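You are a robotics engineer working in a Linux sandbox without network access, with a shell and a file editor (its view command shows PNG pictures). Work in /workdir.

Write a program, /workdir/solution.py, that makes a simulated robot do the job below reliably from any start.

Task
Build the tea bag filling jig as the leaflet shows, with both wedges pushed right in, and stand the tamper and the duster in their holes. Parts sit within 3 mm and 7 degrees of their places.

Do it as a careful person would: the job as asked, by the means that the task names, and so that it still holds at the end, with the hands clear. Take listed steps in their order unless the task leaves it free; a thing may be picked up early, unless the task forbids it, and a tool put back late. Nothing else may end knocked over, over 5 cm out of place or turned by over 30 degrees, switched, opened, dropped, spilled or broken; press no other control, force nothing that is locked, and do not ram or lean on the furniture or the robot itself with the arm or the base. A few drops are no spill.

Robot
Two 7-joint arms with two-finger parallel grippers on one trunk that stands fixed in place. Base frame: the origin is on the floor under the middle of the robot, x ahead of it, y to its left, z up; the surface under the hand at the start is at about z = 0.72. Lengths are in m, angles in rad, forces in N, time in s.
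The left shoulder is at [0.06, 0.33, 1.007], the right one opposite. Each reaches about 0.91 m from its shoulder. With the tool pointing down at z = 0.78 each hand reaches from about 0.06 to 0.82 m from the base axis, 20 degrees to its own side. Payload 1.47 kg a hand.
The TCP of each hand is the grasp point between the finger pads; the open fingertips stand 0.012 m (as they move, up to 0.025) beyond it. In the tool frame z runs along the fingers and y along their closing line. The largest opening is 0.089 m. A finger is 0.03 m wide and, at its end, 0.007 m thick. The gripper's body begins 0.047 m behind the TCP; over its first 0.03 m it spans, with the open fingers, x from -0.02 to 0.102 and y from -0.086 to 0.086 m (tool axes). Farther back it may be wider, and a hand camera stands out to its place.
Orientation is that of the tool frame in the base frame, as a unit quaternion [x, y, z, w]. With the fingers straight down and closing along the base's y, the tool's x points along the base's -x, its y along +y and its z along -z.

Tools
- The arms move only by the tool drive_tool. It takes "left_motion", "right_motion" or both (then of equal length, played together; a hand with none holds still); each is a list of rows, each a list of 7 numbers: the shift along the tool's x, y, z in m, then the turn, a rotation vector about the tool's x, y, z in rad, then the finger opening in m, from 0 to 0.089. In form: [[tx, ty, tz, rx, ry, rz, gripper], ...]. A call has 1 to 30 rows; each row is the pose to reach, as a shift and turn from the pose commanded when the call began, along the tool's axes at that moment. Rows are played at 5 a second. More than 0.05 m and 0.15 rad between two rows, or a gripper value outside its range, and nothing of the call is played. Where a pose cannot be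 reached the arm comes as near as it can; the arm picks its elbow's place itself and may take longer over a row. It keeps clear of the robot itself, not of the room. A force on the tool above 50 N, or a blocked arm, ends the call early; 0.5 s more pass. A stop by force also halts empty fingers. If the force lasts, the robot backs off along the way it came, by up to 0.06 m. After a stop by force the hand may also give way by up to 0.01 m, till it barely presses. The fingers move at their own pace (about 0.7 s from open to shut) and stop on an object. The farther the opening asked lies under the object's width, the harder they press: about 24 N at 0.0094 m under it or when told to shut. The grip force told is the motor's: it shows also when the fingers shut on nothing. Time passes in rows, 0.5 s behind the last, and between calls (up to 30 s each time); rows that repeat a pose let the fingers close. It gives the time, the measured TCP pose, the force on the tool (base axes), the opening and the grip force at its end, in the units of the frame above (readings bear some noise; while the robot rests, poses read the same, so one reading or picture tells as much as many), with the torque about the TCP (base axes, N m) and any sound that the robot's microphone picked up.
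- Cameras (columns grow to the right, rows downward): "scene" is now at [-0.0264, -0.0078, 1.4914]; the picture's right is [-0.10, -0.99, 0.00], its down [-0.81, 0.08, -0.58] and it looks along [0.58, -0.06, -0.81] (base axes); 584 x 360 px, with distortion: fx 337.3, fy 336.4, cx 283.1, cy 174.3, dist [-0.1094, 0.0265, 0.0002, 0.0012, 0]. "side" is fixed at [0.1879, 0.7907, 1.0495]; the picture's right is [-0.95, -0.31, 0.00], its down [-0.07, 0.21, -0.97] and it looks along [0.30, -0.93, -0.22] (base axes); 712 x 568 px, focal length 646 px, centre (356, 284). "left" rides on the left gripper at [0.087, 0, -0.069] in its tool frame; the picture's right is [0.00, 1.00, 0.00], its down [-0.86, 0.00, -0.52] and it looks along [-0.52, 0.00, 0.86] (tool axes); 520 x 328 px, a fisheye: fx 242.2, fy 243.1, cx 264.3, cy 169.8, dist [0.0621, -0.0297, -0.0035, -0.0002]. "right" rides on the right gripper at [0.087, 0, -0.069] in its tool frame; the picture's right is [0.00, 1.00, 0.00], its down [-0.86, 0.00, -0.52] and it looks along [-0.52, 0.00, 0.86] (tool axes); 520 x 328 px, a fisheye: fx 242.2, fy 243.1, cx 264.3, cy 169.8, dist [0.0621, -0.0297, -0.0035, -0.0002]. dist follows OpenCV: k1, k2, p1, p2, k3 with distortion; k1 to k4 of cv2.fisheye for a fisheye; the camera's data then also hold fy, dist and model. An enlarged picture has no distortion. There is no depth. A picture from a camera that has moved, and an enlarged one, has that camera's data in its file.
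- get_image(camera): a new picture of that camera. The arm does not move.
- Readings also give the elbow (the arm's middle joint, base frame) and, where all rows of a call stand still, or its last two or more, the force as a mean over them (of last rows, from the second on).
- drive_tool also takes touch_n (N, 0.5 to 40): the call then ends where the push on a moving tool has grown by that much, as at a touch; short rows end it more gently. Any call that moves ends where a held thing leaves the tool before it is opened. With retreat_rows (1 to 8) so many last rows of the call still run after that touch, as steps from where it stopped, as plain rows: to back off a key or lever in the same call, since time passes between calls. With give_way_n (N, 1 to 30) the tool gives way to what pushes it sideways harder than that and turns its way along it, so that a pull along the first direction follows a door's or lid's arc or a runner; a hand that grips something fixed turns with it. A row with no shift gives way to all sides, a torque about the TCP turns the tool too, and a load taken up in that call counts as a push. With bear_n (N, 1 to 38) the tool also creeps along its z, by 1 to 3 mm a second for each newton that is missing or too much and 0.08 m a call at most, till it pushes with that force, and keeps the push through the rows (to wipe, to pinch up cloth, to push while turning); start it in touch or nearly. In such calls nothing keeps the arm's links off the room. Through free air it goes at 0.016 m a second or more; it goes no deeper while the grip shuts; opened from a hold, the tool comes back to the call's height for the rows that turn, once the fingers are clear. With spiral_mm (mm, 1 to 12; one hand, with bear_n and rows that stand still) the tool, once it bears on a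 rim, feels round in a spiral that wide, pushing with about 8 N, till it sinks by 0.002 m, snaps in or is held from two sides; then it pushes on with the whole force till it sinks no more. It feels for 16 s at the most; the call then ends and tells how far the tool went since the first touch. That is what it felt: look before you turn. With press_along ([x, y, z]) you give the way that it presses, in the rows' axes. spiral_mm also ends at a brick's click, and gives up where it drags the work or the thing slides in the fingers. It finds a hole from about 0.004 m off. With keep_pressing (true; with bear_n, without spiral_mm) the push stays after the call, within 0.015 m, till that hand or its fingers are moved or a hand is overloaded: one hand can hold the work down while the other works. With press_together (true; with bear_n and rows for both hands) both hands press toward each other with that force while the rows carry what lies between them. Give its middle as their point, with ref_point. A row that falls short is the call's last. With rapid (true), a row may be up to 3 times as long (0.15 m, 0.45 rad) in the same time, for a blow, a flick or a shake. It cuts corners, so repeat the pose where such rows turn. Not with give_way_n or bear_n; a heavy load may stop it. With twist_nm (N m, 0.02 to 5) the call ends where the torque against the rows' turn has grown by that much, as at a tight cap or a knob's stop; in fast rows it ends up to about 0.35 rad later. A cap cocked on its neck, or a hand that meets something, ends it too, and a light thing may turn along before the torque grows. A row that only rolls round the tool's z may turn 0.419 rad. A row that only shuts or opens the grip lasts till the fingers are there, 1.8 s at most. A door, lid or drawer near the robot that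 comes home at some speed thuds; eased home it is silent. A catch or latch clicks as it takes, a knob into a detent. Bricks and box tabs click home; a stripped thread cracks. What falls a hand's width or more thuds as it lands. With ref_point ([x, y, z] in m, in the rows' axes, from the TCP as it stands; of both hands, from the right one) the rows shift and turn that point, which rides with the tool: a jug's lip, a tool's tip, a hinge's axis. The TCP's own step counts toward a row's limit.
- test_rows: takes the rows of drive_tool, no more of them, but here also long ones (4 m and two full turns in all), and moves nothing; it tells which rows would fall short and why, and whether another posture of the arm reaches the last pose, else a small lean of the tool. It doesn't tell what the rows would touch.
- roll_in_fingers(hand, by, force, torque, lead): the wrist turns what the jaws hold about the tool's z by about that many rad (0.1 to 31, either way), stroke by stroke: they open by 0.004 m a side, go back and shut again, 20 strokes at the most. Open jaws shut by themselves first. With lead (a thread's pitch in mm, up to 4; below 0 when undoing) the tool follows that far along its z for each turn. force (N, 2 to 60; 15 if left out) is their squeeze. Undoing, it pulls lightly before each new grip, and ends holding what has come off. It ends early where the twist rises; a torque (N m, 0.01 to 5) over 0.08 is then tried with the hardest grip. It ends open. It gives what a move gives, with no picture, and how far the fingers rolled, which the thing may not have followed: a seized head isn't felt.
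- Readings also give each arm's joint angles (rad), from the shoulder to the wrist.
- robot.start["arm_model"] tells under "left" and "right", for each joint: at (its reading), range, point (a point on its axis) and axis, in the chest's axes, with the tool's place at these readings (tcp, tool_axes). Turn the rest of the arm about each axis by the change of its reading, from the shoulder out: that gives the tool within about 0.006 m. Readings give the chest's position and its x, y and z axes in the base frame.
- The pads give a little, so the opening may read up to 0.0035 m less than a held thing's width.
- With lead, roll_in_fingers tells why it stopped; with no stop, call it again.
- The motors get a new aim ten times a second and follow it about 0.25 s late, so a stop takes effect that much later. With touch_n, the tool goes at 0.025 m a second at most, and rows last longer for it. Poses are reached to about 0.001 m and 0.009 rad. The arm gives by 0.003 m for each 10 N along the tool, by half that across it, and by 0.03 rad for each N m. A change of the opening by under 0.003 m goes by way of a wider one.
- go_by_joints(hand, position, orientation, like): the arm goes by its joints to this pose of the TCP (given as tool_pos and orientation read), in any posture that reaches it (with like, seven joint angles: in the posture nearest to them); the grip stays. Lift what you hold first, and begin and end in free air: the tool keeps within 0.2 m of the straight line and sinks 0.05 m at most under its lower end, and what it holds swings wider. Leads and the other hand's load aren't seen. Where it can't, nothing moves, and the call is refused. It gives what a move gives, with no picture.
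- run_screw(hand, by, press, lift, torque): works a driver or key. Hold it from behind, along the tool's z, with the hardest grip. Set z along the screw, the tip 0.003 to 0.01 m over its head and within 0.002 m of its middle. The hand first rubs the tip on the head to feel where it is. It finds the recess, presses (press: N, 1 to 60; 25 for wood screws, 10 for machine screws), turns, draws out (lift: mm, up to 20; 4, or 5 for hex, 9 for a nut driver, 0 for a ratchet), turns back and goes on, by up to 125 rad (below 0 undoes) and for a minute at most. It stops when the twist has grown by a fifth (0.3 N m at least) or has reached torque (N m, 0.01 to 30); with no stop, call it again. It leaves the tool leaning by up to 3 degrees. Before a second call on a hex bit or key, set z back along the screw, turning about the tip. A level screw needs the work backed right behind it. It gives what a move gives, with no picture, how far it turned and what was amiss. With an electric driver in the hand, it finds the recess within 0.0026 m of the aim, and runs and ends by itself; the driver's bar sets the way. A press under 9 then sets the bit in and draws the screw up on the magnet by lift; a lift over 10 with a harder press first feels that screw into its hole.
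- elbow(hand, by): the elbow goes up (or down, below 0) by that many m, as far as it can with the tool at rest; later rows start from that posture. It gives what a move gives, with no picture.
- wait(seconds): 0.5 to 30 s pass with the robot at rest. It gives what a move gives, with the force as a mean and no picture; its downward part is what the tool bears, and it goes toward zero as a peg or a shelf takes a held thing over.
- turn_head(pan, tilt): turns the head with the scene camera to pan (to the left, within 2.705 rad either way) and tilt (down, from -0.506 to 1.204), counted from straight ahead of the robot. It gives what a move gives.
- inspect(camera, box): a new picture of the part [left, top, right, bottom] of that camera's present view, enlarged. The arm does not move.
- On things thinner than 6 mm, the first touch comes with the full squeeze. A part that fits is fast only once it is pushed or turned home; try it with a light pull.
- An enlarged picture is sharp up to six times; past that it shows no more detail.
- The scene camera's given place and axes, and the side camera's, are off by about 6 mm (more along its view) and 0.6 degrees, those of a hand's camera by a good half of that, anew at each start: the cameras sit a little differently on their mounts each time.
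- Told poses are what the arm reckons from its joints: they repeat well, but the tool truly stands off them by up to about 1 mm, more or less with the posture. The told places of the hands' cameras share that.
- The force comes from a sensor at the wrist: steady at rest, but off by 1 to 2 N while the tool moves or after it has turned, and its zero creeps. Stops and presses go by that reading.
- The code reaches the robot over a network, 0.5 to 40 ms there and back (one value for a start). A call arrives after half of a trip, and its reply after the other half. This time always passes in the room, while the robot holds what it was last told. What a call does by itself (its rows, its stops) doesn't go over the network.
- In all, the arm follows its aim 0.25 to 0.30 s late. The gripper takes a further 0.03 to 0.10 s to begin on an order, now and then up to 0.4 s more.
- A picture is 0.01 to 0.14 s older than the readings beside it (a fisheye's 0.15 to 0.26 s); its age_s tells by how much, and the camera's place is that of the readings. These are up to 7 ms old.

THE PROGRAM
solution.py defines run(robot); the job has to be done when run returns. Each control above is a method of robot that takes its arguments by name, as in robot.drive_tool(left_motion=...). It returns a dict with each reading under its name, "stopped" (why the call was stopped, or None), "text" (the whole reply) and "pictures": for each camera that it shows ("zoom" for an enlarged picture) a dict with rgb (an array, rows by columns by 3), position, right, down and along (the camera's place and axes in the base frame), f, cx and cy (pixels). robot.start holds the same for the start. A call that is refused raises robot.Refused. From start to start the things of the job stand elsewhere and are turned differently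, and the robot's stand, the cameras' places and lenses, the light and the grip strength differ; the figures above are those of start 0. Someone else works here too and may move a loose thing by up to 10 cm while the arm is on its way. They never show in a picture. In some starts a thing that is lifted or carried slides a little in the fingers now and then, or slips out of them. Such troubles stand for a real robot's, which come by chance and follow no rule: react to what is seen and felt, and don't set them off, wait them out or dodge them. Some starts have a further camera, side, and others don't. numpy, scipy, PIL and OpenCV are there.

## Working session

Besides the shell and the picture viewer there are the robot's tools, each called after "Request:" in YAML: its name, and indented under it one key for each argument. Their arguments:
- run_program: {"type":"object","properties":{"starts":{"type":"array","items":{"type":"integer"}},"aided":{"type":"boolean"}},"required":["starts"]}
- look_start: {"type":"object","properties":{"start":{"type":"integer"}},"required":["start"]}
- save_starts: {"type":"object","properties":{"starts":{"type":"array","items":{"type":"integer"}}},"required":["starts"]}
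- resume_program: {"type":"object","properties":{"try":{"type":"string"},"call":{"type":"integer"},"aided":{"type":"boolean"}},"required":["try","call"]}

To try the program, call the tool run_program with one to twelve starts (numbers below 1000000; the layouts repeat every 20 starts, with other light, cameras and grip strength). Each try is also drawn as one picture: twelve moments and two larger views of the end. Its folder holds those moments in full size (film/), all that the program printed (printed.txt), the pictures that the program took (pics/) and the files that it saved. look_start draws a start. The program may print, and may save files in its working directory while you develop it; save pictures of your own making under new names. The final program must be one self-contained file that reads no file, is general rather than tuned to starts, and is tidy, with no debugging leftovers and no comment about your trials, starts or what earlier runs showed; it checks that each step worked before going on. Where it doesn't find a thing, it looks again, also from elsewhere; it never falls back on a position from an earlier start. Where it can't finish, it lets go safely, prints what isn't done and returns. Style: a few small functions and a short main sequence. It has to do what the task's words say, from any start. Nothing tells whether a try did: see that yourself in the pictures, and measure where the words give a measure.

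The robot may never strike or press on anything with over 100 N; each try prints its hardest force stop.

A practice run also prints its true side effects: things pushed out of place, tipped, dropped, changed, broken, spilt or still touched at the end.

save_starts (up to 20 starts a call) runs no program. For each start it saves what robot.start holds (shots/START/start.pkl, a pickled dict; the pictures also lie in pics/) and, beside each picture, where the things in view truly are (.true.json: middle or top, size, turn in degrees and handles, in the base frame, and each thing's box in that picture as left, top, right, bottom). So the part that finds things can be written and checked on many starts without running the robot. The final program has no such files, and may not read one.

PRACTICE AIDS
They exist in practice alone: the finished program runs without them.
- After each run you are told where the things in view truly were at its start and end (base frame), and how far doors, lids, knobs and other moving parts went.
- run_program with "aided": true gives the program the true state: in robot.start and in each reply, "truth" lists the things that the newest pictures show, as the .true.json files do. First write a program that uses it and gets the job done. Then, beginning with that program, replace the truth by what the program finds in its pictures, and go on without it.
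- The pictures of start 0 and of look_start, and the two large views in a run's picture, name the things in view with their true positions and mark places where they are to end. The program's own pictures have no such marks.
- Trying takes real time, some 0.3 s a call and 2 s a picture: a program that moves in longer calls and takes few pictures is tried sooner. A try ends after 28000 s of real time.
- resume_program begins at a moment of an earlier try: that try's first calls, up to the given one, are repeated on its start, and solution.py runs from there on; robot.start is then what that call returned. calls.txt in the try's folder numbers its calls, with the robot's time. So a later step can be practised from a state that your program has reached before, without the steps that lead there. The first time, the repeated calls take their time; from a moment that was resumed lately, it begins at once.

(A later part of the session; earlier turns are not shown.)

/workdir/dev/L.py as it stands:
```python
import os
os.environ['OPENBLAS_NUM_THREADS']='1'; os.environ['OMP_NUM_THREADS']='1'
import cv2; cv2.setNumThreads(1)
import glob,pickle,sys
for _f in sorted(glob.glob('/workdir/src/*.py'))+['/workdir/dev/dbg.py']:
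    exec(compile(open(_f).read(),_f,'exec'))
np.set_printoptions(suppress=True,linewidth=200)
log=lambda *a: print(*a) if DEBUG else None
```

```bash
cd /workdir; cat src/f_bench.py src/g_survey.py src/i_plan.py
```

```text
# ---------------------------------------------------------------- the bench: what is known, and getting about

class Bench:
    """The two hands and all things on the table.  jig is the base's pose; table is where it stood at first."""

    def __init__(self, robot):
        self.robot, self.readings = robot, dict(robot.start)
        self.hands = [Hand(robot, name, self.readings) for name in ("right", "left")]
        self.jig = self.table = None
        self.things, self.surveyed, self.at_first, self.locked = [], False, None, set()
        self.mounts = {camera: np.eye(4) for camera in ("scene", "right", "left")}
        self.head, self.sightings = None, []

    def enlarge(self, camera, box):
        picture = self.robot.inspect(camera=camera, box=[int(v) for v in box])["pictures"]["zoom"]
        balls = np.vstack([hand.joints.balls(hand.reading("joint angles")[None])[0] for hand in self.hands])
        return View(picture, self.mounts[camera]).mask([(hand.shape, hand.pose) for hand in self.hands], balls)

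    def look(self, camera, points):
        """An enlarged picture of the points."""
        lens = self.robot.start["pictures"][camera]
        poses = {"scene": self.head, **{hand.name: hand.pose @ LENS for hand in self.hands}}
        local = carry(inverse(poses[camera] @ self.mounts[camera]), points)
        radius = np.arctan2(np.linalg.norm(local[:, :2], axis=1), local[:, 2])[:, None]
        radius = np.tan(np.minimum(radius, 1)) if camera == "scene" else radius
        pixels = lens["f"] * unit(local[:, :2]) * radius * (1 + lens["dist"][0] * radius ** 2) + (lens["cx"], lens["cy"])
        size, edge = np.array(lens["rgb"].shape[1::-1]), np.array([0 if camera == "scene" else 70, 0])
        low, high = np.maximum(pixels.min(axis=0) - 6, edge), np.minimum(pixels.max(axis=0) + 6, size - edge)
        middle = np.clip((low + high) / 2, 30, size - 30)
        return self.enlarge(camera, np.r_[np.minimum(low, middle - 30), np.maximum(high, middle + 30)])

    def of_kind(self, *kinds):
        return [thing for thing in self.things if thing.kind in kinds]

    def missing(self, *kinds):
        return any(len(self.of_kind(kind)) < LOOKS[kind][0] for kind in kinds)

    def seated(self, thing):
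        return any(sits(thing.kind, thing.pose, self.jig @ seat) for seat in seats(thing.kind))

    def loose(self, *kinds):
        return [thing for thing in self.of_kind(*kinds) if not self.seated(thing)]

    def bodies(self, *but):
        """All that stands on the table, without the things named and those in a hand."""
        held = [hand.load for hand in self.hands]
        found = [thing.body for thing in self.things if thing not in but and thing not in held]
        return found if self.surveyed else found + [(UNSURVEYED, self.table)]

    def walls(self, hand):
        return [(SURROUNDINGS, self.table), (PARKED[-hand.side], np.eye(4))]

    def room(self, hand, poses, angles):
        """For each posture: the gap of hand and load to the things on the table, and of the whole arm to the walls."""
        dots = np.vstack([hand.shape.dots] + ([carry(hand.grasp, SHAPES[hand.load.kind].dots)] if hand.load else []))
        dots, walls = carry(poses, dots), self.walls(hand)
        return (np.minimum(least_gaps(dots, self.bodies(), 0.04), dots[..., 2].min(axis=1) - self.jig[2, 3]),
                np.minimum(least_gaps(dots, walls, 0.04), link_room(hand.joints, angles, walls)))

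    def lifts(self, hand, pose, seed=None):
        """Some poses in free air straight above a pose, with their joint angles."""
        poses = np.array([shifted(pose, Z * height) for height in np.arange(0, 0.25, 0.02)])
        angles, costs = hand.joints.solve(poses, seed)
        if seed is not None:
            angles[0], costs[0] = seed, 0
        free = np.isfinite(costs) & (self.room(hand, poses, angles)[0] > 0.024)
        return list(zip(poses[free], angles[free]))[:7:2]

    def shortfall(self, hand, postures):
        """By how much the arm comes nearer to things than wanted while its joints run through the postures."""
        path = np.vstack([np.linspace(a, b, 2 + int(np.max(np.abs(b - a) * (30, 30, 20, 30, 15, 15, 6))))
                          for a, b in zip(postures, postures[1:])])
        poses, share = hand.joints.forward(path)[0], np.linspace(0, 1, len(path))
        if poses[:, 2, 3].min() < poses[[0, -1], 2, 3].min() - 0.04:
            return np.inf
        table, walls = self.room(hand, poses, path)
        ends = np.minimum(walls[0] + 0.05 * share, walls[-1] + 0.05 * (1 - share))
        if table.min() < 0.014 or walls.min() < min(0.005, ends.min() - 0.003):
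            return np.inf
        return max(0, np.max(np.minimum(ends, 0.025) - walls), 0.02 - table.min())

    def route(self, hand, goal):
        """A way to a pose: up, across by the joints (if need be with a detour), and down."""
        pairs = list(product(self.lifts(hand, hand.aim, hand.reading("joint angles")), self.lifts(hand, goal)))
        pairs.sort(key=lambda pair: pair[0][0][2, 3] + pair[1][0][2, 3])
        chance, best = np.random.default_rng(0), (np.inf, None)
        for trial in range(200 if pairs else 0):
            route = list(pairs[trial % len(pairs)])
            if trial >= len(pairs):
                via = route[0][1] + (route[1][1] - route[0][1]) * chance.uniform(0, 1, 7)
                via += chance.normal(0, 0.2, 7) * (1, 1, 0, 1, 0, 0, 0)
                route.insert(1, (hand.joints.forward(via[None])[0][0], via))
                climb = route[1][0][2, 3] - max(route[0][0][2, 3], route[2][0][2, 3])
                if climb > trial * MM or not np.isfinite(hand.joints.solve(route[1][0][None], via)[1][0]):
                    continue
            best = min(best, (self.shortfall(hand, [angles for _, angles in route]), route), key=lambda b: b[0])
            if best[0] <= 0.0002 * max(5, trial - len(pairs)):
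                break
        if best[1] is None:
            raise Trouble(f"the {hand.name} hand has no free way")
        return best[1]

    def go(self, hand, goal):
        route, hand.parked = self.route(hand, goal), False
        stop = route[0][0][2, 3] > hand.aim[2, 3] + MM and hand.move(route[0][0], speed=0.15)
        for pose, angles in route[1:]:
            stop = stop or hand.swing(pose, angles)
        if route[-1][0][2, 3] > goal[2, 3] + MM:
            stop = stop or (hand.move(goal, touch_n=8) if hand.load else hand.move(goal))
        if stop:
            raise Trouble(f"the {hand.name} hand was stopped on its way ({stop})")
        if np.abs(hand.pose - goal).max() > 0.03:
            raise Trouble(f"the {hand.name} hand did not get to its goal")

    def travel(self, hand, goal):
        """Bring a hand to a pose in free air, with the other one out of the way."""
        for other in self.hands:
            if other is not hand:
                self.park(other)
        self.go(hand, goal)

    def park(self, hand):
        if not hand.parked:
            y = 0.38 if hand.side > 0 else np.clip(self.table[1, 3] - 0.36, -0.44, -0.37)
            self.go(hand, frame((0.26, y, 1.06), Z * np.pi) @ POINTING_DOWN)
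            hand.parked = True

    def awkwardness(self, hand, poses, gap):
        """How awkward each pose is; infinite where it is out of reach or leaves less than the gap to things."""
        angles, costs = hand.joints.solve(np.array(poses))
        table, walls = self.room(hand, np.array(poses), angles)
        return np.where((table > gap) & (walls > 0.015), costs, np.inf)

    def vantage(self, hand, target, heading, distance):
        """A free pose from which the hand's camera looks at the target, about along the heading."""
        options = []
        for swerve, pitch, scale in product((0, -20, 20, -45, 45), (65, 55, 75, 45), (1, 0.85, 1.15)):
            pose = frame(turn=Z * (heading + swerve * DEG)) @ frame(turn=Y * (pitch - 59) * DEG) @ POINTING_DOWN
            pose = shifted(pose, target - carry(pose @ LENS, Z * distance * scale))
            options.append((pose, abs(swerve) / 40 + abs(pitch - 65) / 30 + 3 * abs(scale - 1)))
        costs = self.awkwardness(hand, [pose for pose, _ in options], 0.035) + [cost for _, cost in options]
        return options[costs.argmin()][0] if np.isfinite(costs.min()) else None

# ---------------------------------------------------------------- pictures of the table

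def outline(pose, xs, ys, zs):
    return carry(pose, block(xs, ys, zs) * MM)


def find_base(bench):
    """The jig's rough pose from the head's camera."""
    shape = SHAPES["base"]
    height, width = bench.robot.start["pictures"]["scene"]["rgb"].shape[:2]
    for pan, tilt in ((-0.15, 0.95), (-0.4, 0.9), (0.15, 0.9)):
        bench.hands[0].call("turn_head", pan=pan, tilt=tilt)
        bench.hands[0].rest()
        view = bench.enlarge("scene", (0.25 * width, 0.15 * height, 0.75 * width, 0.75 * height))
        match = search(shape, frame((0.6, -0.05, TABLE_Z)), [view], spread_of((130, 130, 1), (0.1, 0.1, 1)), most=5000)
        match = search(shape, match.pose, [view], spread_of((6, 6, 0.5), (0.1, 0.1, 4)))
        if match.quality > 0.55:
            bench.head = view.told
            return match.pose
    raise Trouble("the jig's base is not to be seen")


def calibrate(bench, camera, view):
    """With one more view of the base, work out anew the jig's pose and how the cameras sit on their mounts."""
    shape = SHAPES["base"]
    far = 5 if any(name == camera != "scene" for name, *_ in bench.sightings) else 18
    match = search(shape, bench.jig, [view], spread_of((far, far, far / 2), (0.4, 0.4, 0.5)), most=3000)
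    if DEBUG: print(camera, round(match.quality, 2), round(match.seen, 2), fmt(match.pose))  #dev
    if match.quality < 0.65 or match.seen < 0.25:
        return
    index = view.visible(shape, match.pose)
    pixels, normals, _ = view.trace(carry(match.pose, shape.points[index]), shape.tangents[index] @ match.pose[:3, :3].T)
    offsets, clear = edge_offsets(view, pixels, normals, 1.5)
    weights = np.sqrt(50 * clear / len(index)) / (1 + (2 * offsets) ** 2)
    bench.sightings.append((camera, view, shape.points[index], pixels + offsets[:, None] * normals,
                            normals * weights[:, None]))
    spreads = np.ravel([np.repeat((3 * MM, 0.35 * DEG), 3) * (2 if name == "scene" else 1) for name in bench.mounts])

    def unpack(values):
        mounts = [frame(v[:3], v[3:]) for v in values[4:].reshape(-1, 6)]
        return frame(values[:3], Z * values[3]), dict(zip(bench.mounts, mounts))

    def errors(values):
        jig, mounts = unpack(values)
        misses = [values[4:] / spreads, [(values[2] - TABLE_Z) / MM]]
        for name, seen, points, edges, across in bench.sightings:
            seen.pose = seen.told @ mounts[name]
            misses.append(np.sum((seen.project(carry(jig, points)) - edges) * across, axis=1))
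        return np.concatenate(misses)

    bench.jig, bench.mounts = unpack(least_squares(errors, np.r_[bench.jig[:3, 3], 0, 0 * spreads], x_scale=0.01).x)
    bench.table = bench.jig


# Where the left hand's camera looks (the right one's mirrors it): heading, distance, target and width of the picture.
VANTAGES = ((15, 450, (-80, 220), (20, 440)), (90, 450, (-80, 250), (0, 440)), (90, 300, (0, -40), (-180, 180)),
            (-90, 300, (0, 40), (-180, 180)), (-80, 450, (-80, 170), (-160, 400)))


def table_pictures(bench, swerve=0):
    """Pictures of the table, each with its camera: from the head, and from each hand in several directions."""
    bench.surveyed = False
    for hand in bench.hands[::-1]:
        bench.park(hand)
        if hand.opening < WIDE_OPEN:
            hand.set_fingers(WIDE_OPEN)
    for y in (-290, 0, 270):
        yield "scene", bench.look("scene", outline(bench.table, TABLE_X, (y - 180, y + 180), (0, 150)))
    for hand, (heading, distance, (x, y), ys) in product(bench.hands[::-1], VANTAGES):
        target = carry(bench.table, np.array([x, hand.side * y, 0]) * MM)
        pose = bench.vantage(hand, target, hand.side * (heading + swerve) * DEG, distance * MM)
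        if pose is not None and attempt(bench.travel, hand, pose):
            hand.rest()
            yield hand.name, bench.look(hand.name, outline(bench.table, TABLE_X, hand.side * np.array(ys), (0, 100)))
    bench.surveyed = True


def first_views(bench):
    """Find the base, calibrate the cameras on it, and return views of the whole table."""
    bench.jig = bench.table = find_base(bench)
    for camera in bench.mounts:
        calibrate(bench, camera, bench.look(camera, carry(bench.jig, SHAPES["base"].corners * 1.2)))
    pictures = []
    for camera, view in table_pictures(bench):
        calibrate(bench, camera, view)
        pictures.append((camera, view))
    for camera, view in pictures:
        view.pose = view.told @ bench.mounts[camera]
    return [view for _, view in pictures]


# ---------------------------------------------------------------- choosing what to move, and how

# The parts in the leaflet's order, and how far each goes into its seat.
DEPTHS = {"holder": 16 * MM, "upright": 16 * MM, "bar": 32 * MM, "wedge": 21 * MM, "funnel": COLLAR * MM,
          "tamper": 16 * MM, "duster": 16 * MM}


@dataclass
class Plan:
    cost: float
    hand: Hand
    thing: Thing
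    grip: Grip
    up: Stance
    down: Stance


def way_out(bench, thing, pose):
    """The least level shift after which a thing can be lifted from a pose without meeting another, or None."""
    shape = SHAPES[thing.kind]
    gaps = [(body, min(clearance(shape, pose, [body], 0.01) - 1.5 * MM, MM)) for body in bench.bodies(thing)]
    sunk = min(gap for _, gap in gaps) < -6 * MM
    for reach, turn in [(0, 0), *product(() if sunk else (0.015, 0.03, 0.05, 0.08), (180, 135, 225, 90, 270))]:
        shift = carry(frame(turn=Z * turn * DEG), X * reach)
        path = [shift * share + Z * 4 * MM for share in (0.25, 0.5, 0.75)] + [shift + Z * z for z in np.arange(1, 11) / 100]
        if all(clearance(shape, shifted(pose, step), [body], 0.01) > gap for step in path for body, gap in gaps):
            return shift
    return None


def sites(bench, thing, pose, fetching):
    """For each hand, its stances for taking a thing from a pose or for leaving it there."""
    if fetching and way_out(bench, thing, pose) is None:
        return []
    hover = DEPTHS[thing.kind] + 0.05
    sizes = (0.08, (16 * MM, 9 * MM), 12 * MM) if fetching else (hover, (6 * MM,), 6 * MM)
    table = min(bench.jig[2, 3], lowest(SHAPES[thing.kind], pose))
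    return [Site(hand.joints, thing.kind, pose, bench.bodies(thing), bench.walls(hand), table, *sizes)
            for hand in bench.hands]


def cheapest(plans):
    return min(filter(None, plans), key=lambda plan: plan.cost, default=None)


def transfer(bench, thing, sources, targets, lifting=True):
    """The best plan for moving a thing between two lists of sites, or None."""
    found = [(hand, *best_transfer(thing.kind, source, target, lifting))
             for hand, source, target in zip(bench.hands, sources, targets)]
    return cheapest(Plan(cost, hand, thing, *rest) for hand, cost, *rest in found if np.isfinite(cost))


def direct(bench, thing, pose, lifting=True):
    return transfer(bench, thing, sites(bench, thing, thing.pose, True), sites(bench, thing, pose, False), lifting)


def free_places(bench, thing, count, shun=()):
    """The roomiest places on the table, well apart and not near the things to be shunned."""
    places = carry(bench.table, block(range(-170, 41, 10), range(-350, 351, 10), (0,)) * MM)
    bodies = bench.bodies(thing) + [(SURROUNDINGS, bench.table)]
    marks = least_gaps(places[:, None] + np.array([Z * 0.01, Z * 0.07]), bodies, 0.1)
    roomy, found = marks > SHAPES[thing.kind].radius * 0.7 + 0.01, []
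    marks -= 0.05 * np.linalg.norm(places - thing.middle, axis=1)
    roomy &= least_gaps(places[:, None], [other.body for other in shun], 0.2) > 0.09 + SHAPES[thing.kind].radius
    while len(found) < count and roomy.any():
        found.append(places[roomy][marks[roomy].argmax()])
        roomy &= np.linalg.norm(places - found[-1], axis=1) > 0.08
    return found


def spots(bench, thing, place, rest):
    """The poses in which a thing can rest at a place in one way."""
    headings = 8 if rest[2, 2] < 0.99 else max(1, 8 // SPINS[thing.kind])
    poses = [frame(place, Z * k * np.pi / 4) @ rest for k in range(headings)]
    return [pose for pose in poses if clearance(SHAPES[thing.kind], pose, bench.bodies(thing), 0.01) > 8 * MM]


def stopover(bench, thing, goal=None, shun=()):
    """A plan that takes a thing to a free spot on the table, from where it can go on to the goal."""
    sources, targets = sites(bench, thing, thing.pose, True), goal is not None and sites(bench, thing, goal, False)
    for rest, place in product(rests(thing.kind), free_places(bench, thing, 3, shun)):
        plans = []
        for spot in spots(bench, thing, place, rest):
            plan = transfer(bench, thing, sources, sites(bench, thing, spot, False))
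            onward = plan and (transfer(bench, thing, sites(bench, thing, spot, True), targets) if targets else plan)
            if onward:
                plans.append(replace(plan, cost=plan.cost + onward.cost))
        if plans:
            return cheapest(plans)
    return None


def slide(bench, thing, goal):
    """A plan that slides a thing a little, to where it can be taken to the goal."""
    targets = sites(bench, thing, goal, False)
    for shift in (-0.012, -0.007, 0.012, -0.02):
        pose = shifted(thing.pose, X * shift)
        if (clearance(SHAPES[thing.kind], pose, bench.bodies(thing), 0.01) > 3 * MM
                and transfer(bench, thing, sites(bench, thing, pose, True), targets)):
            return direct(bench, thing, pose, lifting=False)
    return None


def astray(bench, thing):
    """Whether a loose part has fallen over or lies on the jig."""
    return thing.pose[2, 2] < 0.99 or clearance(*thing.body, [bench.things[0].body], 0.01) < 2 * MM


def make_way(bench, things, goal):
    """Plans, or None, for a first move that helps one of the things to the goal, the plainest first."""
    for thing in things:
        yield slide(bench, thing, goal) if thing.kind == "bar" else stopover(bench, thing, goal)
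    for thing in things:
        if astray(bench, thing):
            for place in free_places(bench, thing, 1):
                yield stopover(bench, thing, shifted(rests(thing.kind)[0], place))
    gaps = {other: min(clearance(*other.body, [thing.body], 0.1) for thing in things if thing is not other)
            for other in bench.loose(*DEPTHS) if other.kind != "bar" and things != [other]}
    for other in sorted(gaps, key=gaps.get):
        if gaps[other] < 0.08:
            yield stopover(bench, other, shun=things)


def next_move(bench, kind, seat):
    """A plan that fills the seat or, if no part can be taken there as things stand, makes way for one."""
    things = [thing for thing in bench.loose(kind) if astray(bench, thing)] or bench.loose(kind)
    plan = cheapest(direct(bench, thing, seat) for thing in things)
    return plan or next(filter(None, make_way(bench, things, seat)), None)
```

```bash
cd /workdir; cat src/h_find.py; cat dev/dbg.py; cat dev/t28.py
```

```text
# ---------------------------------------------------------------- finding the things

WOOD, BLUE, RED, BROWN, GREY = (0.3, 1.0), (-2, -0.25), (0.7, 2), (0.12, 0.8), (-0.15, 0.15)     # ranges of warmth

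# For each kind: how many there are, the turn after which it looks the same, its colour, and points (mm) that show it.
LOOKS = {
    "bar": (1, 180, WOOD, [(0, 0, 11), *block((-165, -62, 62, 165), (-20, 20), (11,))]),
    "tool rack": (1, 360, WOOD, [(0, 0, 23), *block((-22, 22), (-100, -55, 58, 100), (23,))]),
    "funnel rack": (1, 90, WOOD, [(0, 0, 29), *block((-52, 52), (-20, 20), (29,)), *block((-20, 20), (-52, 52), (29,))]),
    "upright": (2, 180, WOOD, [(0, 0, 90), (0, 0, 121), *block((0,), (-14, 14), (35, 85))]),
    "holder": (4, 180, BLUE, [(0, 0, 10), *block((-19, 19), (-11, 11), (10,))]),
    "duster": (1, 0, RED, [(0, 0, 45), (0, 0, 32)]),
    "tamper": (1, 0, BROWN, [(0, 0, 82), (0, 0, 55)]),
    "funnel": (4, 0, GREY, [(0, 0, 65), (0, 0, 45)]),
    "wedge": (2, 360, BROWN, [(10, 0, 10), (15, 0, 6), (-5, 0, 5)]),
}
RACK_PLACES = {"upright": [("tool rack", (0, y, 4), np.pi / 2) for y in (85, 30)],
               "tamper": [("tool rack", (0, -25, 4), 0)], "duster": [("tool rack", (0, -80, 4), 0)],
               "funnel": [("funnel rack", place, 0) for place in block((-42, 42), (-42, 42), (4,))]}
ON_THE_TABLE, ANYHOW = spread_of((10, 10, 0.5), (0.3, 0.3, 12)), spread_of((6, 6, 4), (8, 8, 8))
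UNCHANGED, LIKELY, CERTAIN = 0.95, 1.1, 1.25     # marks of a match


def coloured(views, points, colour):
    """The share of sightings in which each set of points has the colour."""
    tints = warmth(views, points)
    return np.sum((tints > colour[0]) & (tints < colour[1]), axis=(0, 2)) / (np.isfinite(tints).sum(axis=(0, 2)) + 0.1)


def table_grid(bench, step):
    xs, ys = (np.arange(*span, step / MM) for span in (TABLE_X, TABLE_Y))
    return carry(bench.table, block(xs, ys, (0,)) * MM).reshape(len(xs), len(ys), 3)


def with_colour(kind, poses, views, share=1.0):
    """Those poses at which the views show the kind's colour."""
    colour, cores = LOOKS[kind][2:]
    least = share * {BLUE: 0.35, WOOD: 0.7}.get(colour, 0.6)
    return poses[coloured(views, carry(poses, np.array(cores) * MM), colour) > least] if len(poses) else poses


def standing_poses(bench, kind, views, step):
    """Poses on the table at which the views' colours allow a thing of this kind to stand."""
    _, period, colour, cores = LOOKS[kind]
    core = np.array(cores[0]) * MM
    spots = table_grid(bench, step).reshape(-1, 1, 3) + Z * core[2]
    spots = spots[(coloured(views, spots, colour) > 0.25 + 0.17 * (colour != BLUE)) & (least_gaps(spots, bench.bodies(), 0.01) > 2 * MM)]
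    turns = np.arange(0, max(period, 1) * DEG, min(1.2 * step / SHAPES[kind].radius, 15 * DEG))
    poses = np.repeat([[frame(turn=Z * turn) @ frame(-core) for turn in turns]], len(spots), axis=0)
    poses[:, :, :3, 3] += spots
    return with_colour(kind, poses.reshape(-1, 4, 4), views)


class Ground:
    """The heights at which a falling thing meets something: with and without what is up on the uprights."""
    STEP = 2 * MM

    def __init__(self, bench):
        self.grid = table_grid(bench, self.STEP)
        self.into, self.layers = inverse(frame(self.grid[0, 0], turn_of(bench.table))), np.repeat([self.grid[..., 2]], 2, 0)
        for shape, pose in bench.bodies():
            tops = shape.exits(carry(inverse(pose), self.grid.reshape(-1, 3)), carry(inverse(pose), 100 * Z))
            layers = self.layers[int(lowest(shape, pose) > TABLE_Z + 0.05):]
            np.maximum(layers, self.grid[..., 2] + (100 - TABLE_Z) * tops.reshape(layers.shape[1:]), out=layers)

    def under(self, points, layer):
        cells = (carry(self.into, points.reshape(-1, 3))[:, :2] / self.STEP).round().astype(int)
        cells = np.clip(cells, 0, np.array(self.grid.shape[:2]) - 1).T.reshape(2, *points.shape[:-1])
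        return self.layers[layer, cells[0], cells[1]]

    def settle(self, shape, poses, layer):
        """Let each pose down and tip it until it rests."""
        dots = shape.dots[::1 + len(shape.dots) // 150]
        turns, middles = poses[:, :3, :3], carry(poses, dots.mean(axis=0)[None])
        for angle in 16 * DEG * 0.75 ** np.arange(11):
            arms = (dots - dots.mean(axis=0)) @ turns.transpose(0, 2, 1)
            sunk = self.under(middles + arms, layer) - arms[..., 2]
            lever = arms[np.arange(len(arms)), sunk.argmax(axis=1)]
            turns = Rotation.from_rotvec(unit(np.cross(lever, Z)) * angle).as_matrix() @ turns
        middles[:, 0, 2] = sunk.max(axis=1)
        return poses_of(turns, middles[:, 0] - turns @ dots.mean(axis=0))


def unexplained(views, bodies):
    """Copies of the views that leave out the edges of the bodies."""
    copies = [copy(view) for view in views]
    for view in copies:
        known = np.zeros(view.free.shape, np.uint8)
        for shape, pose in bodies:
            for pixel in view.project(carry(pose, shape.points[view.visible(shape, pose, bodies)])):
                cv2.circle(known, pixel.round().astype(int), 1 + int(2 * MM * view.scale(pose[:3, 3])), 1, -1)
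        view.free = view.free & (known == 0)
    return copies


def clutter(views, bodies, places, radius):
    """How thickly edges that none of the bodies explains lie round each place."""
    found = []
    for view, bare in zip(views, unexplained(views, bodies)):
        edges = np.linalg.norm(view.field(1), axis=2) ** 2 * bare.free
        density = cv2.GaussianBlur(edges, (0, 0), 0.35 * radius * view.scale(places.mean(axis=0)))
        found.append(np.where(view.shows(places, bodies), lookup(density, view.project(places))[:, 0], np.nan))
    return np.nansum(found, axis=0) / (np.isfinite(found).sum(axis=0) + 1)


def strange_places(bench, ground, views, radius):
    """The places where such edges have grown most since the first survey, each with its layer of the ground."""
    grid = ground.grid[::4, ::4].reshape(-1, 3)
    places, layers = np.tile(grid, (2, 1)), np.repeat((0, 1), len(grid))
    places[:, 2] = ground.under(places, layers) + 0.012
    growth = clutter(views, bench.bodies(), places, radius) - clutter(*bench.at_first, places, radius)
    for _ in range(12):
        best = growth.argmax()
        log("   strange", np.round(carry(inverse(bench.jig), places[best]) * 1000), layers[best], round(growth[best], 2))  #dev
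        yield places[best], layers[best]
        growth[np.linalg.norm(places - places[best], axis=1) < max(0.8 * radius, 0.03)] = -1


def dropped_poses(shape, rest, ground, place, layer):
    """Many poses in which a thing may have come to lie near a place, much as in one of its rests."""
    chance, count = np.random.default_rng(0), 5000
    shifts = chance.uniform(-1, 1, (count, 3)) * (0.015 + 0.5 * shape.radius)
    turns = Rotation.from_rotvec(Z * chance.uniform(0, 2 * np.pi, (count, 1))).as_matrix()
    return ground.settle(shape, poses_of(turns, place + shifts) @ rest, layer)


def mark_of(shape, match, views, blockers):
    """How far the views bear a match out, from 0 to 2."""
    total, length = 0.0, 1e-9
    for view in views:
        index = view.visible(shape, match.pose, blockers)
        if len(index):
            fitting, weight = agreement(view, carry(match.pose, shape.points[index]),
                                        shape.tangents[index] @ match.pose[:3, :3].T, 1)
            total, length = total + fitting * weight @ shape.lengths[index], length + weight @ shape.lengths[index]
    return (total / length + match.quality) * min(1, match.seen / 0.3)


def matches_among(bench, shape, poses, views, step, count, spread=ON_THE_TABLE):
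    """Fits that start from the most promising poses, each with its mark."""
    poses, marks = shortlist(shape, np.reshape(poses, (-1, 4, 4)), views, step)
    middles, found = carry(poses, shape.middle[None])[:, 0], []
    while len(found) < count and np.any(marks > 0.15):
        best = marks.argmax()
        marks[np.linalg.norm(middles - middles[best], axis=1) < max(0.015, 0.25 * shape.radius)] = 0
        match = fit(shape, poses[best], views, spread, bench.bodies(), 1.2 * step, frame(middles[best]))
        found.append((mark_of(shape, match, views, bench.bodies()), match.pose))
    return found


def match_lists(bench, kind, views, earlier):
    """Lists of matches for things: in racks and seats, as they were earlier, standing elsewhere, and fallen."""
    shape, bare = SHAPES[kind], unexplained(views, bench.bodies())
    step = 0.008 if shape.radius > 0.08 else 0.005
    places = [rack.pose @ frame(np.array(place) * MM, Z * turn)
              for name, place, turn in RACK_PLACES.get(kind, ()) for rack in bench.of_kind(name)]
    yield matches_among(bench, shape, places, bare, step, 8)
    yield matches_among(bench, shape, standing_poses(bench, kind, views, step), bare, step, 2 * LOOKS[kind][0] + 3)
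    if bench.at_first and kind in DEPTHS:
        for pose in earlier + [bench.jig @ seat for seat in seats(kind)]:
            match = search(shape, pose, bare, ANYHOW, bench.bodies(), most=5000)
            yield [(mark_of(shape, match, bare, bench.bodies()), match.pose)]
        ground = Ground(bench)
        for place, layer in strange_places(bench, ground, views, shape.radius):
            seeing = [k for k, view in enumerate(views) if view.shows(place[None], bench.bodies())[0]]
            for rest in rests(kind) if seeing else ():
                poses = with_colour(kind, dropped_poses(shape, rest, ground, place, layer), [views[k] for k in seeing], 0.5)
                yield matches_among(bench, shape, poses, [bare[k] for k in seeing], 0.004 + 0.02 * shape.radius, 1, ANYHOW)


def adopt(bench, kind, matches, least):
    """Add the best matches that do not run into what is known, till there are enough things of the kind."""
    for mark, pose in sorted(matches, key=lambda pair: -pair[0]):
        thing, dots = Thing(kind, pose), carry(pose, SHAPES[kind].dots)
        if mark > least and bench.missing(kind):
            room = least_gaps(dots[None, dots[:, 2] > thing.middle[2]], bench.bodies(), 0.01)[0]
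            apart = all(np.linalg.norm(other.middle - thing.middle) > 0.012 for other in bench.of_kind(kind))
            if apart and (room > -4 * MM or bench.seated(thing)):
                log("   adopt", kind, round(mark, 2), round(room * 1000), fmt(inverse(bench.jig) @ pose))  #dev
                bench.things.append(thing)


def seek(bench, views, lost=()):
    """Look in the views for all that is missing; the search for a kind ends early on matches that leave no doubt."""
    for kind in filter(bench.missing, LOOKS):
        matches = []
        for found in match_lists(bench, kind, views, [thing.pose for thing in lost if thing.kind == kind]):
            matches += found
            log("   find", kind, sorted((round(float(m), 2) for m, _ in found), reverse=True)[:7])  #dev
            adopt(bench, kind, found, CERTAIN)
            if not bench.missing(kind):
                break
        adopt(bench, kind, matches, LIKELY)


def follow_base(bench, views):
    """Move the jig, with all that is seated in it, to where the views show its base."""
    jig = [thing for thing in bench.things if thing.kind == "base" or bench.seated(thing)]
    for reach in (4, 50):
        match = search(SHAPES["base"], bench.jig, views, spread_of((reach, reach, 0.3), (0.05, 0.05, 0.5 + reach / 6)),
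                       [thing.body for thing in jig[1:]] if reach < 10 else (), most=5000)
        log("   base", round(match.quality, 2), fmt(inverse(bench.jig) @ match.pose))  #dev
        if match.quality > 0.6:
            for thing in jig:
                thing.pose = match.pose @ inverse(bench.jig) @ thing.pose
            bench.jig = match.pose
            return


def still_there(bench, thing, views):
    shape, others = SHAPES[thing.kind], bench.bodies(thing)
    match = fit(shape, thing.pose, views, spread_of((2, 2, 1), (1, 1, 2)), others)
    log("   stock", thing.kind, bench.seated(thing), round(match.quality, 2), round(mark_of(shape, match, views, others), 2), fmt(inverse(thing.pose) @ match.pose))  #dev
    thing.pose = match.pose
    return mark_of(shape, match, views, others) > UNCHANGED


def take_stock(bench, swerves=(0, 25, -25)):
    """Look over the table again, if need be from other sides too: keep what is in its place and seek the rest."""
    for swerve in swerves:
        views = [view for _, view in table_pictures(bench, swerve)]
        keep_survey(bench, views)  #dev
        follow_base(bench, views)
        lost = [thing for thing in bench.things[1:] if not still_there(bench, thing, views)]
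        bench.things = [thing for thing in bench.things if thing not in lost]
        seek(bench, views, lost)
        if not bench.missing(*LOOKS):
            return


def survey(bench):
    """Find everything for the first time."""
    views = first_views(bench)
    keep_survey(bench, views)  #dev
    bench.things = [Thing("base", bench.jig)]
    seek(bench, views)
    if bench.missing(*LOOKS):
        take_stock(bench, (25, -25))
    for view in views:
        view.fields.clear()
    bench.at_first = views, bench.bodies()
def draw(view,items,zoom=1.0,blockers=(),crop=None):
    im=cv2.resize(view.rgb.astype(np.uint8)[:,:,::-1],None,fx=zoom,fy=zoom,interpolation=cv2.INTER_CUBIC).copy()
    allpx=[]
    for it in items:
        shape,pose=it[:2]; col=it[2] if len(it)>2 else (0,255,0)
        idx=view.visible(shape,pose,[b for b in blockers if b[1] is not pose])
        px=(view.project(carry(pose,shape.points[idx]))+0.5)*zoom-0.5; allpx.append(px)
        for u,v in px: cv2.circle(im,(int(round(u*16)),int(round(v*16))),10,col,-1,cv2.LINE_AA,4)
    if crop is not None:
        px=np.vstack(allpx); lo=np.maximum(px.min(0)-crop,0).astype(int); hi=(px.max(0)+crop).astype(int); im=im[lo[1]:hi[1],lo[0]:hi[0]]
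    return im
def sheet(ims,cols,size,name):
    res=[]
    for im in ims:
        k=min(size[1]/im.shape[0],size[0]/im.shape[1])
        a=cv2.resize(im,None,fx=k,fy=k,interpolation=cv2.INTER_CUBIC if k>1 else cv2.INTER_AREA)
        c=np.zeros((size[1],size[0],3),np.uint8); c[:a.shape[0],:a.shape[1]]=a[:size[1],:size[0]]; res.append(c)
    while len(res)%cols: res.append(np.zeros_like(res[0]))
    cv2.imwrite(name,np.vstack([np.hstack(res[i:i+cols]) for i in range(0,len(res),cols)]))
def fmt(T): return f"{np.round(T[:3,3]*1000,1)} {np.round(turn_of(T)/DEG,2)}"
KIND={'jig base':'base','bag holder':'holder','upright':'upright','funnel bar':'bar','locking wedge':'wedge','leaf funnel':'funnel','leaf tamper':'tamper','leaf duster':'duster'}
def true_pose(t):
    k=KIND[t['name']]
    return k,frame([*t['centre'][:2],t['foot_top_z'][0]],Z*DEG*(t['yaw']+(90 if k=='base' else 0)))
def truth_of(start):
    import json,glob
    T={}
    for f in glob.glob(f'/workdir/shots/{start%20}/pics/*.true.json'):
        for t in json.load(open(f))['things']: T[(t['name'],tuple(t['centre']))]=t
    return [true_pose(t) for t in T.values()]
import pickle,time
def log(*a):
    with open('log.txt','a') as f: print(*a,file=f)
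def save(n,o): pickle.dump(o,open(n+'.pkl','wb'))
def pack(v): return dict(rgb=v.rgb.astype(np.uint8),told=v.told,pose=v.pose,f=v.f,centre=v.centre,free=np.packbits(v.free))
def unpack_view(d):
    T=d['told']; v=View(dict(rgb=d['rgb'],right=T[:3,0],down=T[:3,1],along=T[:3,2],position=T[:3,3],f=d['f'],cx=d['centre'][0]+.5,cy=d['centre'][1]+.5),inverse(T)@d['pose'])
    v.free=np.unpackbits(d['free'])[:v.free.size].reshape(v.free.shape)>0
    return v
def load_pic(path):
    import json
    d=json.load(open(path.replace('.png','.json'))); d['rgb']=cv2.imread(path)[:,:,::-1].copy(); return d
class Spy:
    def __init__(s,robot): s._r=robot; s.start=robot.start; s.Refused=robot.Refused; s.n=0; s.last=robot.start
    def __getattr__(s,name):
        def f(**a):
            try: r=getattr(s._r,name)(**a)
            except s._r.Refused as e: log('   REFUSED',name,str(e)[:300]); raise
            s.n+=1; s.last=r
            h=a.get('hand') or ('left' if 'left_motion' in a else 'right' if 'right_motion' in a else None)
            if h:
                o={k:v for k,v in a.items() if k not in('hand','left_motion','right_motion','position','orientation','like')}
                row=np.round(np.array(a[h+'_motion'][-1])*1000,1).tolist() if name=='drive_tool' else ''
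                log(f"   #{s.n} {r['clock']:.0f}s {h[0]} {name[:5]} {row} {o or ''} -> {np.round(np.array(r[h+'_tool_pos'])*1000,1).tolist()} F{np.round(r[h+'_wrist_force'],1).tolist()} g{r[h+'_finger_gap']*1000:.1f} q{np.round(r[h+'_joint angles'],2).tolist()} {(r['stopped'] or '')[:150]}")
            for k in ('sound','sounds'):
                if r.get(k): log('   SOUND',r[k])
            return r
        return f
def load_data(i):
    d=pickle.load(open(f'/workdir/data/{i}.pkl','rb')); return d['jig'],[unpack_view(v) for v in d['views']]
def sharpness(shape,pose,views,blockers=(),sig=0.7):
    a=b=0
    for v in views:
        idx=v.visible(shape,pose,blockers)
        if len(idx)<5: continue
        px,n,st=v.trace(carry(pose,shape.points[idx]),shape.tangents[idx]@pose[:3,:3].T)
        off,clear=edge_offsets(v,px,n,3*sig+0.5); w=st*shape.lengths[idx]
        a+=np.sum(w*clear*np.exp(-off**2/2/sig**2)); b+=w.sum()
    return a/max(b,1e-9)
def tune(build,params,cases,step=0.6,rounds=3,sig=0.7,reach=2*MM):
    """cases: list of [pose, views, spread, blockers]"""
    def score(p,keep=False):
        sh=build(**p); t=0
        for c in cases:
            m=fit(sh,c[0],c[1],c[2],c[3],reach=reach); t+=sharpness(sh,m.pose,c[1],c[3],sig)
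            if keep: c[0]=m.pose
        return t/len(cases)
    for r in range(rounds):
        s0=score(params,True)
        for k in params:
            lo,hi=(score({**params,k:params[k]+d}) for d in(-step,step))
            cur=lo-2*s0+hi
            d=np.clip(step*(lo-hi)/(2*cur),-1.5*step,1.5*step) if cur<0 else step*np.sign(hi-lo)
            s1=score({**params,k:params[k]+d})
            if s1>s0: params[k]+=d; s0=s1
        print(round(s0,3),{k:round(float(v),2) for k,v in params.items()},flush=True); step*=0.7
    return params
DEBUG=False

KEPT=[0]
def keep(tag,kind,pose,views,hand,bench):
    KEPT[0]+=1
    save(f'k{KEPT[0]:03d}_{tag}_{kind}',dict(kind=kind,pose=pose,views=[pack(v) for v in views],tool=hand.pose,jig=bench.jig,things=[(t.kind,t.pose) for t in bench.things if t is not hand.load],clock=bench.readings['clock']))
def snapshot(bench,tag):
    n=bench.robot.n
    save(f's{n:03d}_{tag}',dict(n=n,start={k:(v if k!='pictures' else {c:{a:(b if a!='rgb' else np.zeros((*b.shape[:2],0))) for a,b in p.items()} for c,p in v.items()}) for k,v in bench.robot.start.items() if k!='truth'},
        readings={k:v for k,v in bench.readings.items() if k not in('pictures','arm_model','truth')},jig=bench.jig,mounts=bench.mounts,head=bench.head,
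        table=bench.table,locked=bench.locked,things=[(t.kind,t.pose) for t in bench.things],hands=[(h.aim,h.opening,h.parked) for h in bench.hands]))
def restore(robot,d):
    robot.start=d['start']; robot.n=d['n']; b=Bench(robot); b.readings.update(d['readings'])
    b.jig,b.mounts,b.head,b.surveyed=d['jig'],d['mounts'],d['head'],True
    b.things=[Thing(*t[:2]) for t in d['things']]; b.table=d.get('table',b.jig)
    b.locked=d.get('locked',set())
    if 'first' in d: b.at_first=([unpack_view(v) for v in d['first'][0]],[(SHAPES[t[0]],t[1]) for t in d['first'][1]])
    for h,v in zip(b.hands,d['hands']): h.aim,h.opening,h.parked=v
    return b
def keep_survey(bench,views):
    save(f'v{bench.robot.n:03d}',dict(jig=bench.jig,table=bench.table,views=[pack(v) for v in views],things=[(t.kind,t.pose) for t in bench.things]))
def offline(d):
    class R:
        n=0
    return restore(R(),d)
exec(open('/workdir/dev/L.py').read())
# far search on kept held sightings
for f in sys.argv[1:]:
    d=pickle.load(open(f,'rb')); vs=[unpack_view(v) for v in d['views']]; bl=[(SHAPES[t[0]],t[1]) for t in d['things']]; sh=SHAPES[d['kind']]; tool=d['tool']
    m=search(sh,d['pose'],vs,SLID,bl,tool,most=3000)
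    if m.quality>0.85: continue
    t=time.time(); far=search(sh,shifted(d['pose'],-Z*0.016),vs,SLID_FAR,bl,tool,most=5000)
    D=inverse(tool)@far.pose@inverse(d['pose'])@tool
    if far.quality>m.quality+0.02: print(f[5:],round(m.quality,2),round(far.quality,2),fmt(D),f'{time.time()-t:.1f}s')
```

```bash
cd /workdir; ls runs | tail -20; cat dev/ov.py; cat dev/lg.sh; ls runs/018_start29 | head -80
```

```text
013_start1
013_start3
013_start5
013_start6
014_start1
014_start5
015_start5
016_start5
017_start1
017_start3
017_start5
017_start6
018_start1
018_start22
018_start27
018_start29
018_start3
018_start34
018_start37
018_start6
exec(open('/workdir/dev/L.py').read())
# usage: ov.py out files...   raw + overlay crops
ims=[]
for f in sys.argv[2:]:
    d=pickle.load(open(f,'rb')); bl=[(SHAPES[k],p) for k,p,*s in d['things'] if np.abs(p-d["pose"])[:3,3].max()>0.012 or k!=d["kind"]]
    for v in map(unpack_view,d['views']):
        sh=SHAPES[d['kind']]
        px=v.project(carry(d['pose'],sh.corners)); lo=np.maximum(px.min(0)-25,0).astype(int); hi=(px.max(0)+25).astype(int)
        z=max(1,min(4,480/(hi-lo).max()))
        im=draw(v,[(sh,d['pose'])],z,bl); m=cv2.resize((~v.free).astype(np.uint8),im.shape[1::-1],interpolation=cv2.INTER_NEAREST)>0
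        im[m]=(im[m]*0.7+np.array([0,0,70])).astype(np.uint8)
        l,h=(lo*z).astype(int),(hi*z).astype(int)
        ims.append(im[l[1]:h[1],l[0]:h[0]])
sheet(ims,min(4,len(ims)),(400,420),'v/'+sys.argv[1]+'.png')
#!/bin/bash
# compact log: drop joint angles
sed -e 's/ q\[[^]]*\]//' -e 's/the commanded pose is now.*//' -e 's/\.0\([],]\)/\1/g' -e 's/, / /g' -e 's/  */ /g' runs/$1/log.txt | cut -c1-${2:-200}
calls.txt
film
film.png
k001_pick_holder.pkl
k002_held_holder.pkl
k003_held_holder.pkl
k004_pick_holder.pkl
k005_held_holder.pkl
k006_held_holder.pkl
k007_seated_holder.pkl
k008_pick_holder.pkl
k009_held_holder.pkl
k010_held_holder.pkl
k011_seated_holder.pkl
k012_pick_holder.pkl
k013_held_holder.pkl
k014_held_holder.pkl
k015_seated_holder.pkl
k016_pick_holder.pkl
k017_held_holder.pkl
k018_pick_holder.pkl
k019_held_holder.pkl
k020_held_holder.pkl
k021_seated_holder.pkl
k022_pick_upright.pkl
k023_held_upright.pkl
k024_held_upright.pkl
k025_seated_upright.pkl
k026_pick_upright.pkl
k027_held_upright.pkl
k028_held_upright.pkl
k029_seated_upright.pkl
k030_pick_bar.pkl
k031_held_bar.pkl
k032_held_bar.pkl
k033_seated_bar.pkl
k034_pick_wedge.pkl
k035_held_wedge.pkl
k036_held_wedge.pkl
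k037_held_wedge.pkl
k038_seated_wedge.pkl
k039_seated_wedge.pkl
k040_pick_wedge.pkl
k041_held_wedge.pkl
k042_pick_wedge.pkl
k043_held_wedge.pkl
k044_held_wedge.pkl
k045_held_wedge.pkl
k046_seated_wedge.pkl
log.txt
pics
printed.txt
s041_holder.pkl
s096_holder.pkl
s119_holder.pkl
s142_holder.pkl
s165_holder.pkl
s180_holder.pkl
s203_upright.pkl
s227_upright.pkl
s250_bar.pkl
s274_wedge.pkl
s302_wedge.pkl
s314_wedge.pkl
s330_wedge.pkl
s365_wedge.pkl
s393_wedge.pkl
s427_wedge.pkl
s461_wedge.pkl
s495_wedge.pkl
s529_wedge.pkl
s563_wedge.pkl
s597_wedge.pkl
s631_wedge.pkl
s665_wedge.pkl
s699_wedge.pkl
solution.py
v041.pkl
v096.pkl
v365.pkl
```

```bash
cd /workdir; R=runs/018_start29; python dev/ov.py far $R/k002* $R/k003* $R/k045* $R/k027*; grep -n -v '^   #' $R/log.txt | sed -n 1,400p | grep -v -e 'find' -e adopt -e stock -e strange | head -40 | cut -c1-200; cat $R/printed.txt | head
```

```text
48:PLAN holder holder right 0.04 [-198.4 -219.9    0.3] [-0.08 -0.13 73.61] [ 20. -93.   8.] [ 0.  0. 90.]
51:pick holder right moved [ 0.6 -0.1  1. ] [-0.02 -0.33  0.65] 0.9 0.86
57:  reg [-0.3  0.9 -0.2] [-0.05 -0.01  0.01] 0.95 0.42
58:  reg [ 0.2  0.2 -0.2] [-0.01  0.05 -0.01] 0.85 0.72
59:  held [-0.9  0.5  0.8] [-0.38  0.39  0.1 ] 0.43 0.39
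60:SETBACK the holder is not seen in the hand
64:  held [-3.2  1.4  0. ] [ 0.24  3.03 -0.04] 0.39 0.42
65:SETBACK the holder is not seen in the hand
83:   base 0.9 [-0.1  0.2  0.2] [-0.02 -0.02 -0.02]
104:PLAN holder holder right 0.07 [-175.8  -75.4    1.4] [ 1.600e-01 -3.000e-02  8.009e+01] [ 20. -93.   8.] [-0.  0. 90.]
107:pick holder right moved [ 0.5  1.  -0.3] [-0.19 -0.32  0.23] 0.89 0.86
113:  reg [-0.3  0.7 -0.2] [-0.    0.    0.03] 0.94 0.42
114:  reg [ 0.3 -0.  -0.4] [0.   0.07 0.01] 0.85 0.72
115:  held [-0.9  0.8  0.5] [ 0.28 -0.12  0.04] 0.79 0.48
116:  vs seat [ 0.5  0.5 38.6] [-0.42 -0.14  0.02]
118:  reg [-0.4  0.7 -0.2] [-0.05  0.01  0.02] 0.97 0.5
119:  reg [ 0.3 -0.1 -0.4] [0.01 0.06 0.01] 0.86 0.7
120:  held [-0.1  0.1  0. ] [-0.02  0.01  0.14] 0.81 0.46
121:  vs seat [-0.4 -0.7 25.1] [-0.   -0.25 -0.1 ]
126:  reg [-0.2  0.6 -0.3] [-0.07  0.    0.02] 0.95 0.74
127:  reg [ 0.3 -0.  -0.3] [-0.    0.07  0.01] 0.86 0.72
128:  seated [-0.3 -0.4  1.3] [-0.1  -0.37 -0.14] 0.85 0.76
129:PLAN holder holder right 0.48 [-165.7 -231.6    0.5] [-0.    0.11 46.89] [ 20. -31.   8.] [-0.  0. 90.]
132:pick holder right moved [0.1 1.2 0.7] [-0.03 -0.3  -1.36] 0.87 0.86
138:  reg [-0.4  0.7 -0.1] [-0.04  0.    0.  ] 0.93 0.21
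139:  reg [ 0.3 -0.1 -0.4] [-0.    0.04  0.01] 0.87 0.84
140:  held [-1.8  1.2  7. ] [ 0.03  0.77 -0.15] 0.76 0.49
141:  vs seat [ 0.2  0.4 31.9] [-0.1   0.8   0.16]
143:  reg [-0.3  0.5  0. ] [-0.03 -0.    0.01] 0.94 0.3
144:  reg [ 0.3 -0.1 -0.3] [-0.    0.04  0.01] 0.85 0.82
145:  held [ 0.3 -0.3  0. ] [ 0.16  0.13 -0.05] 0.74 0.43
146:  vs seat [ 0.2 -0.3 25.2] [0.15 0.21 0.28]
151:  reg [-0.2  0.7 -0.2] [-0.05 -0.01  0.03] 0.93 0.53
152:  reg [ 0.2  0.  -0.2] [-0.01  0.05  0.01] 0.85 0.83
153:  seated [-0.1 -0.2  1.3] [-0.1  -0.27 -0.35] 0.86 0.76
154:PLAN holder holder right 0.59 [ -95.1 -232.8    0.8] [  0.29  -0.74 178.23] [20. 31.  8.] [-0.  0. 90.]
157:pick holder right moved [ 0.1 -0.4  0.3] [0.35 0.2  0.93] 0.94 0.86
163:  reg [-0.3  0.4  0.1] [-0.05  0.    0.01] 0.85 0.26
164:  reg [ 0.4 -0.1 -0.6] [-0.   -0.03  0.02] 0.85 0.78
165:  held [-0.4  1.   0.4] [0.27 0.09 0.04] 0.86 0.49
Setback: the holder is not seen in the hand.
Setback: the holder is not seen in the hand.
Setback: there is no way to bring a wedge to its seat.
Setback: the wedge is out of reach.
Setback: the wedge is out of reach.
Setback: the wedge is out of reach.
Setback: the wedge is out of reach.
Setback: the wedge is out of reach.
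Setback: the wedge is out of reach.
Setback: the wedge is out of reach.
```

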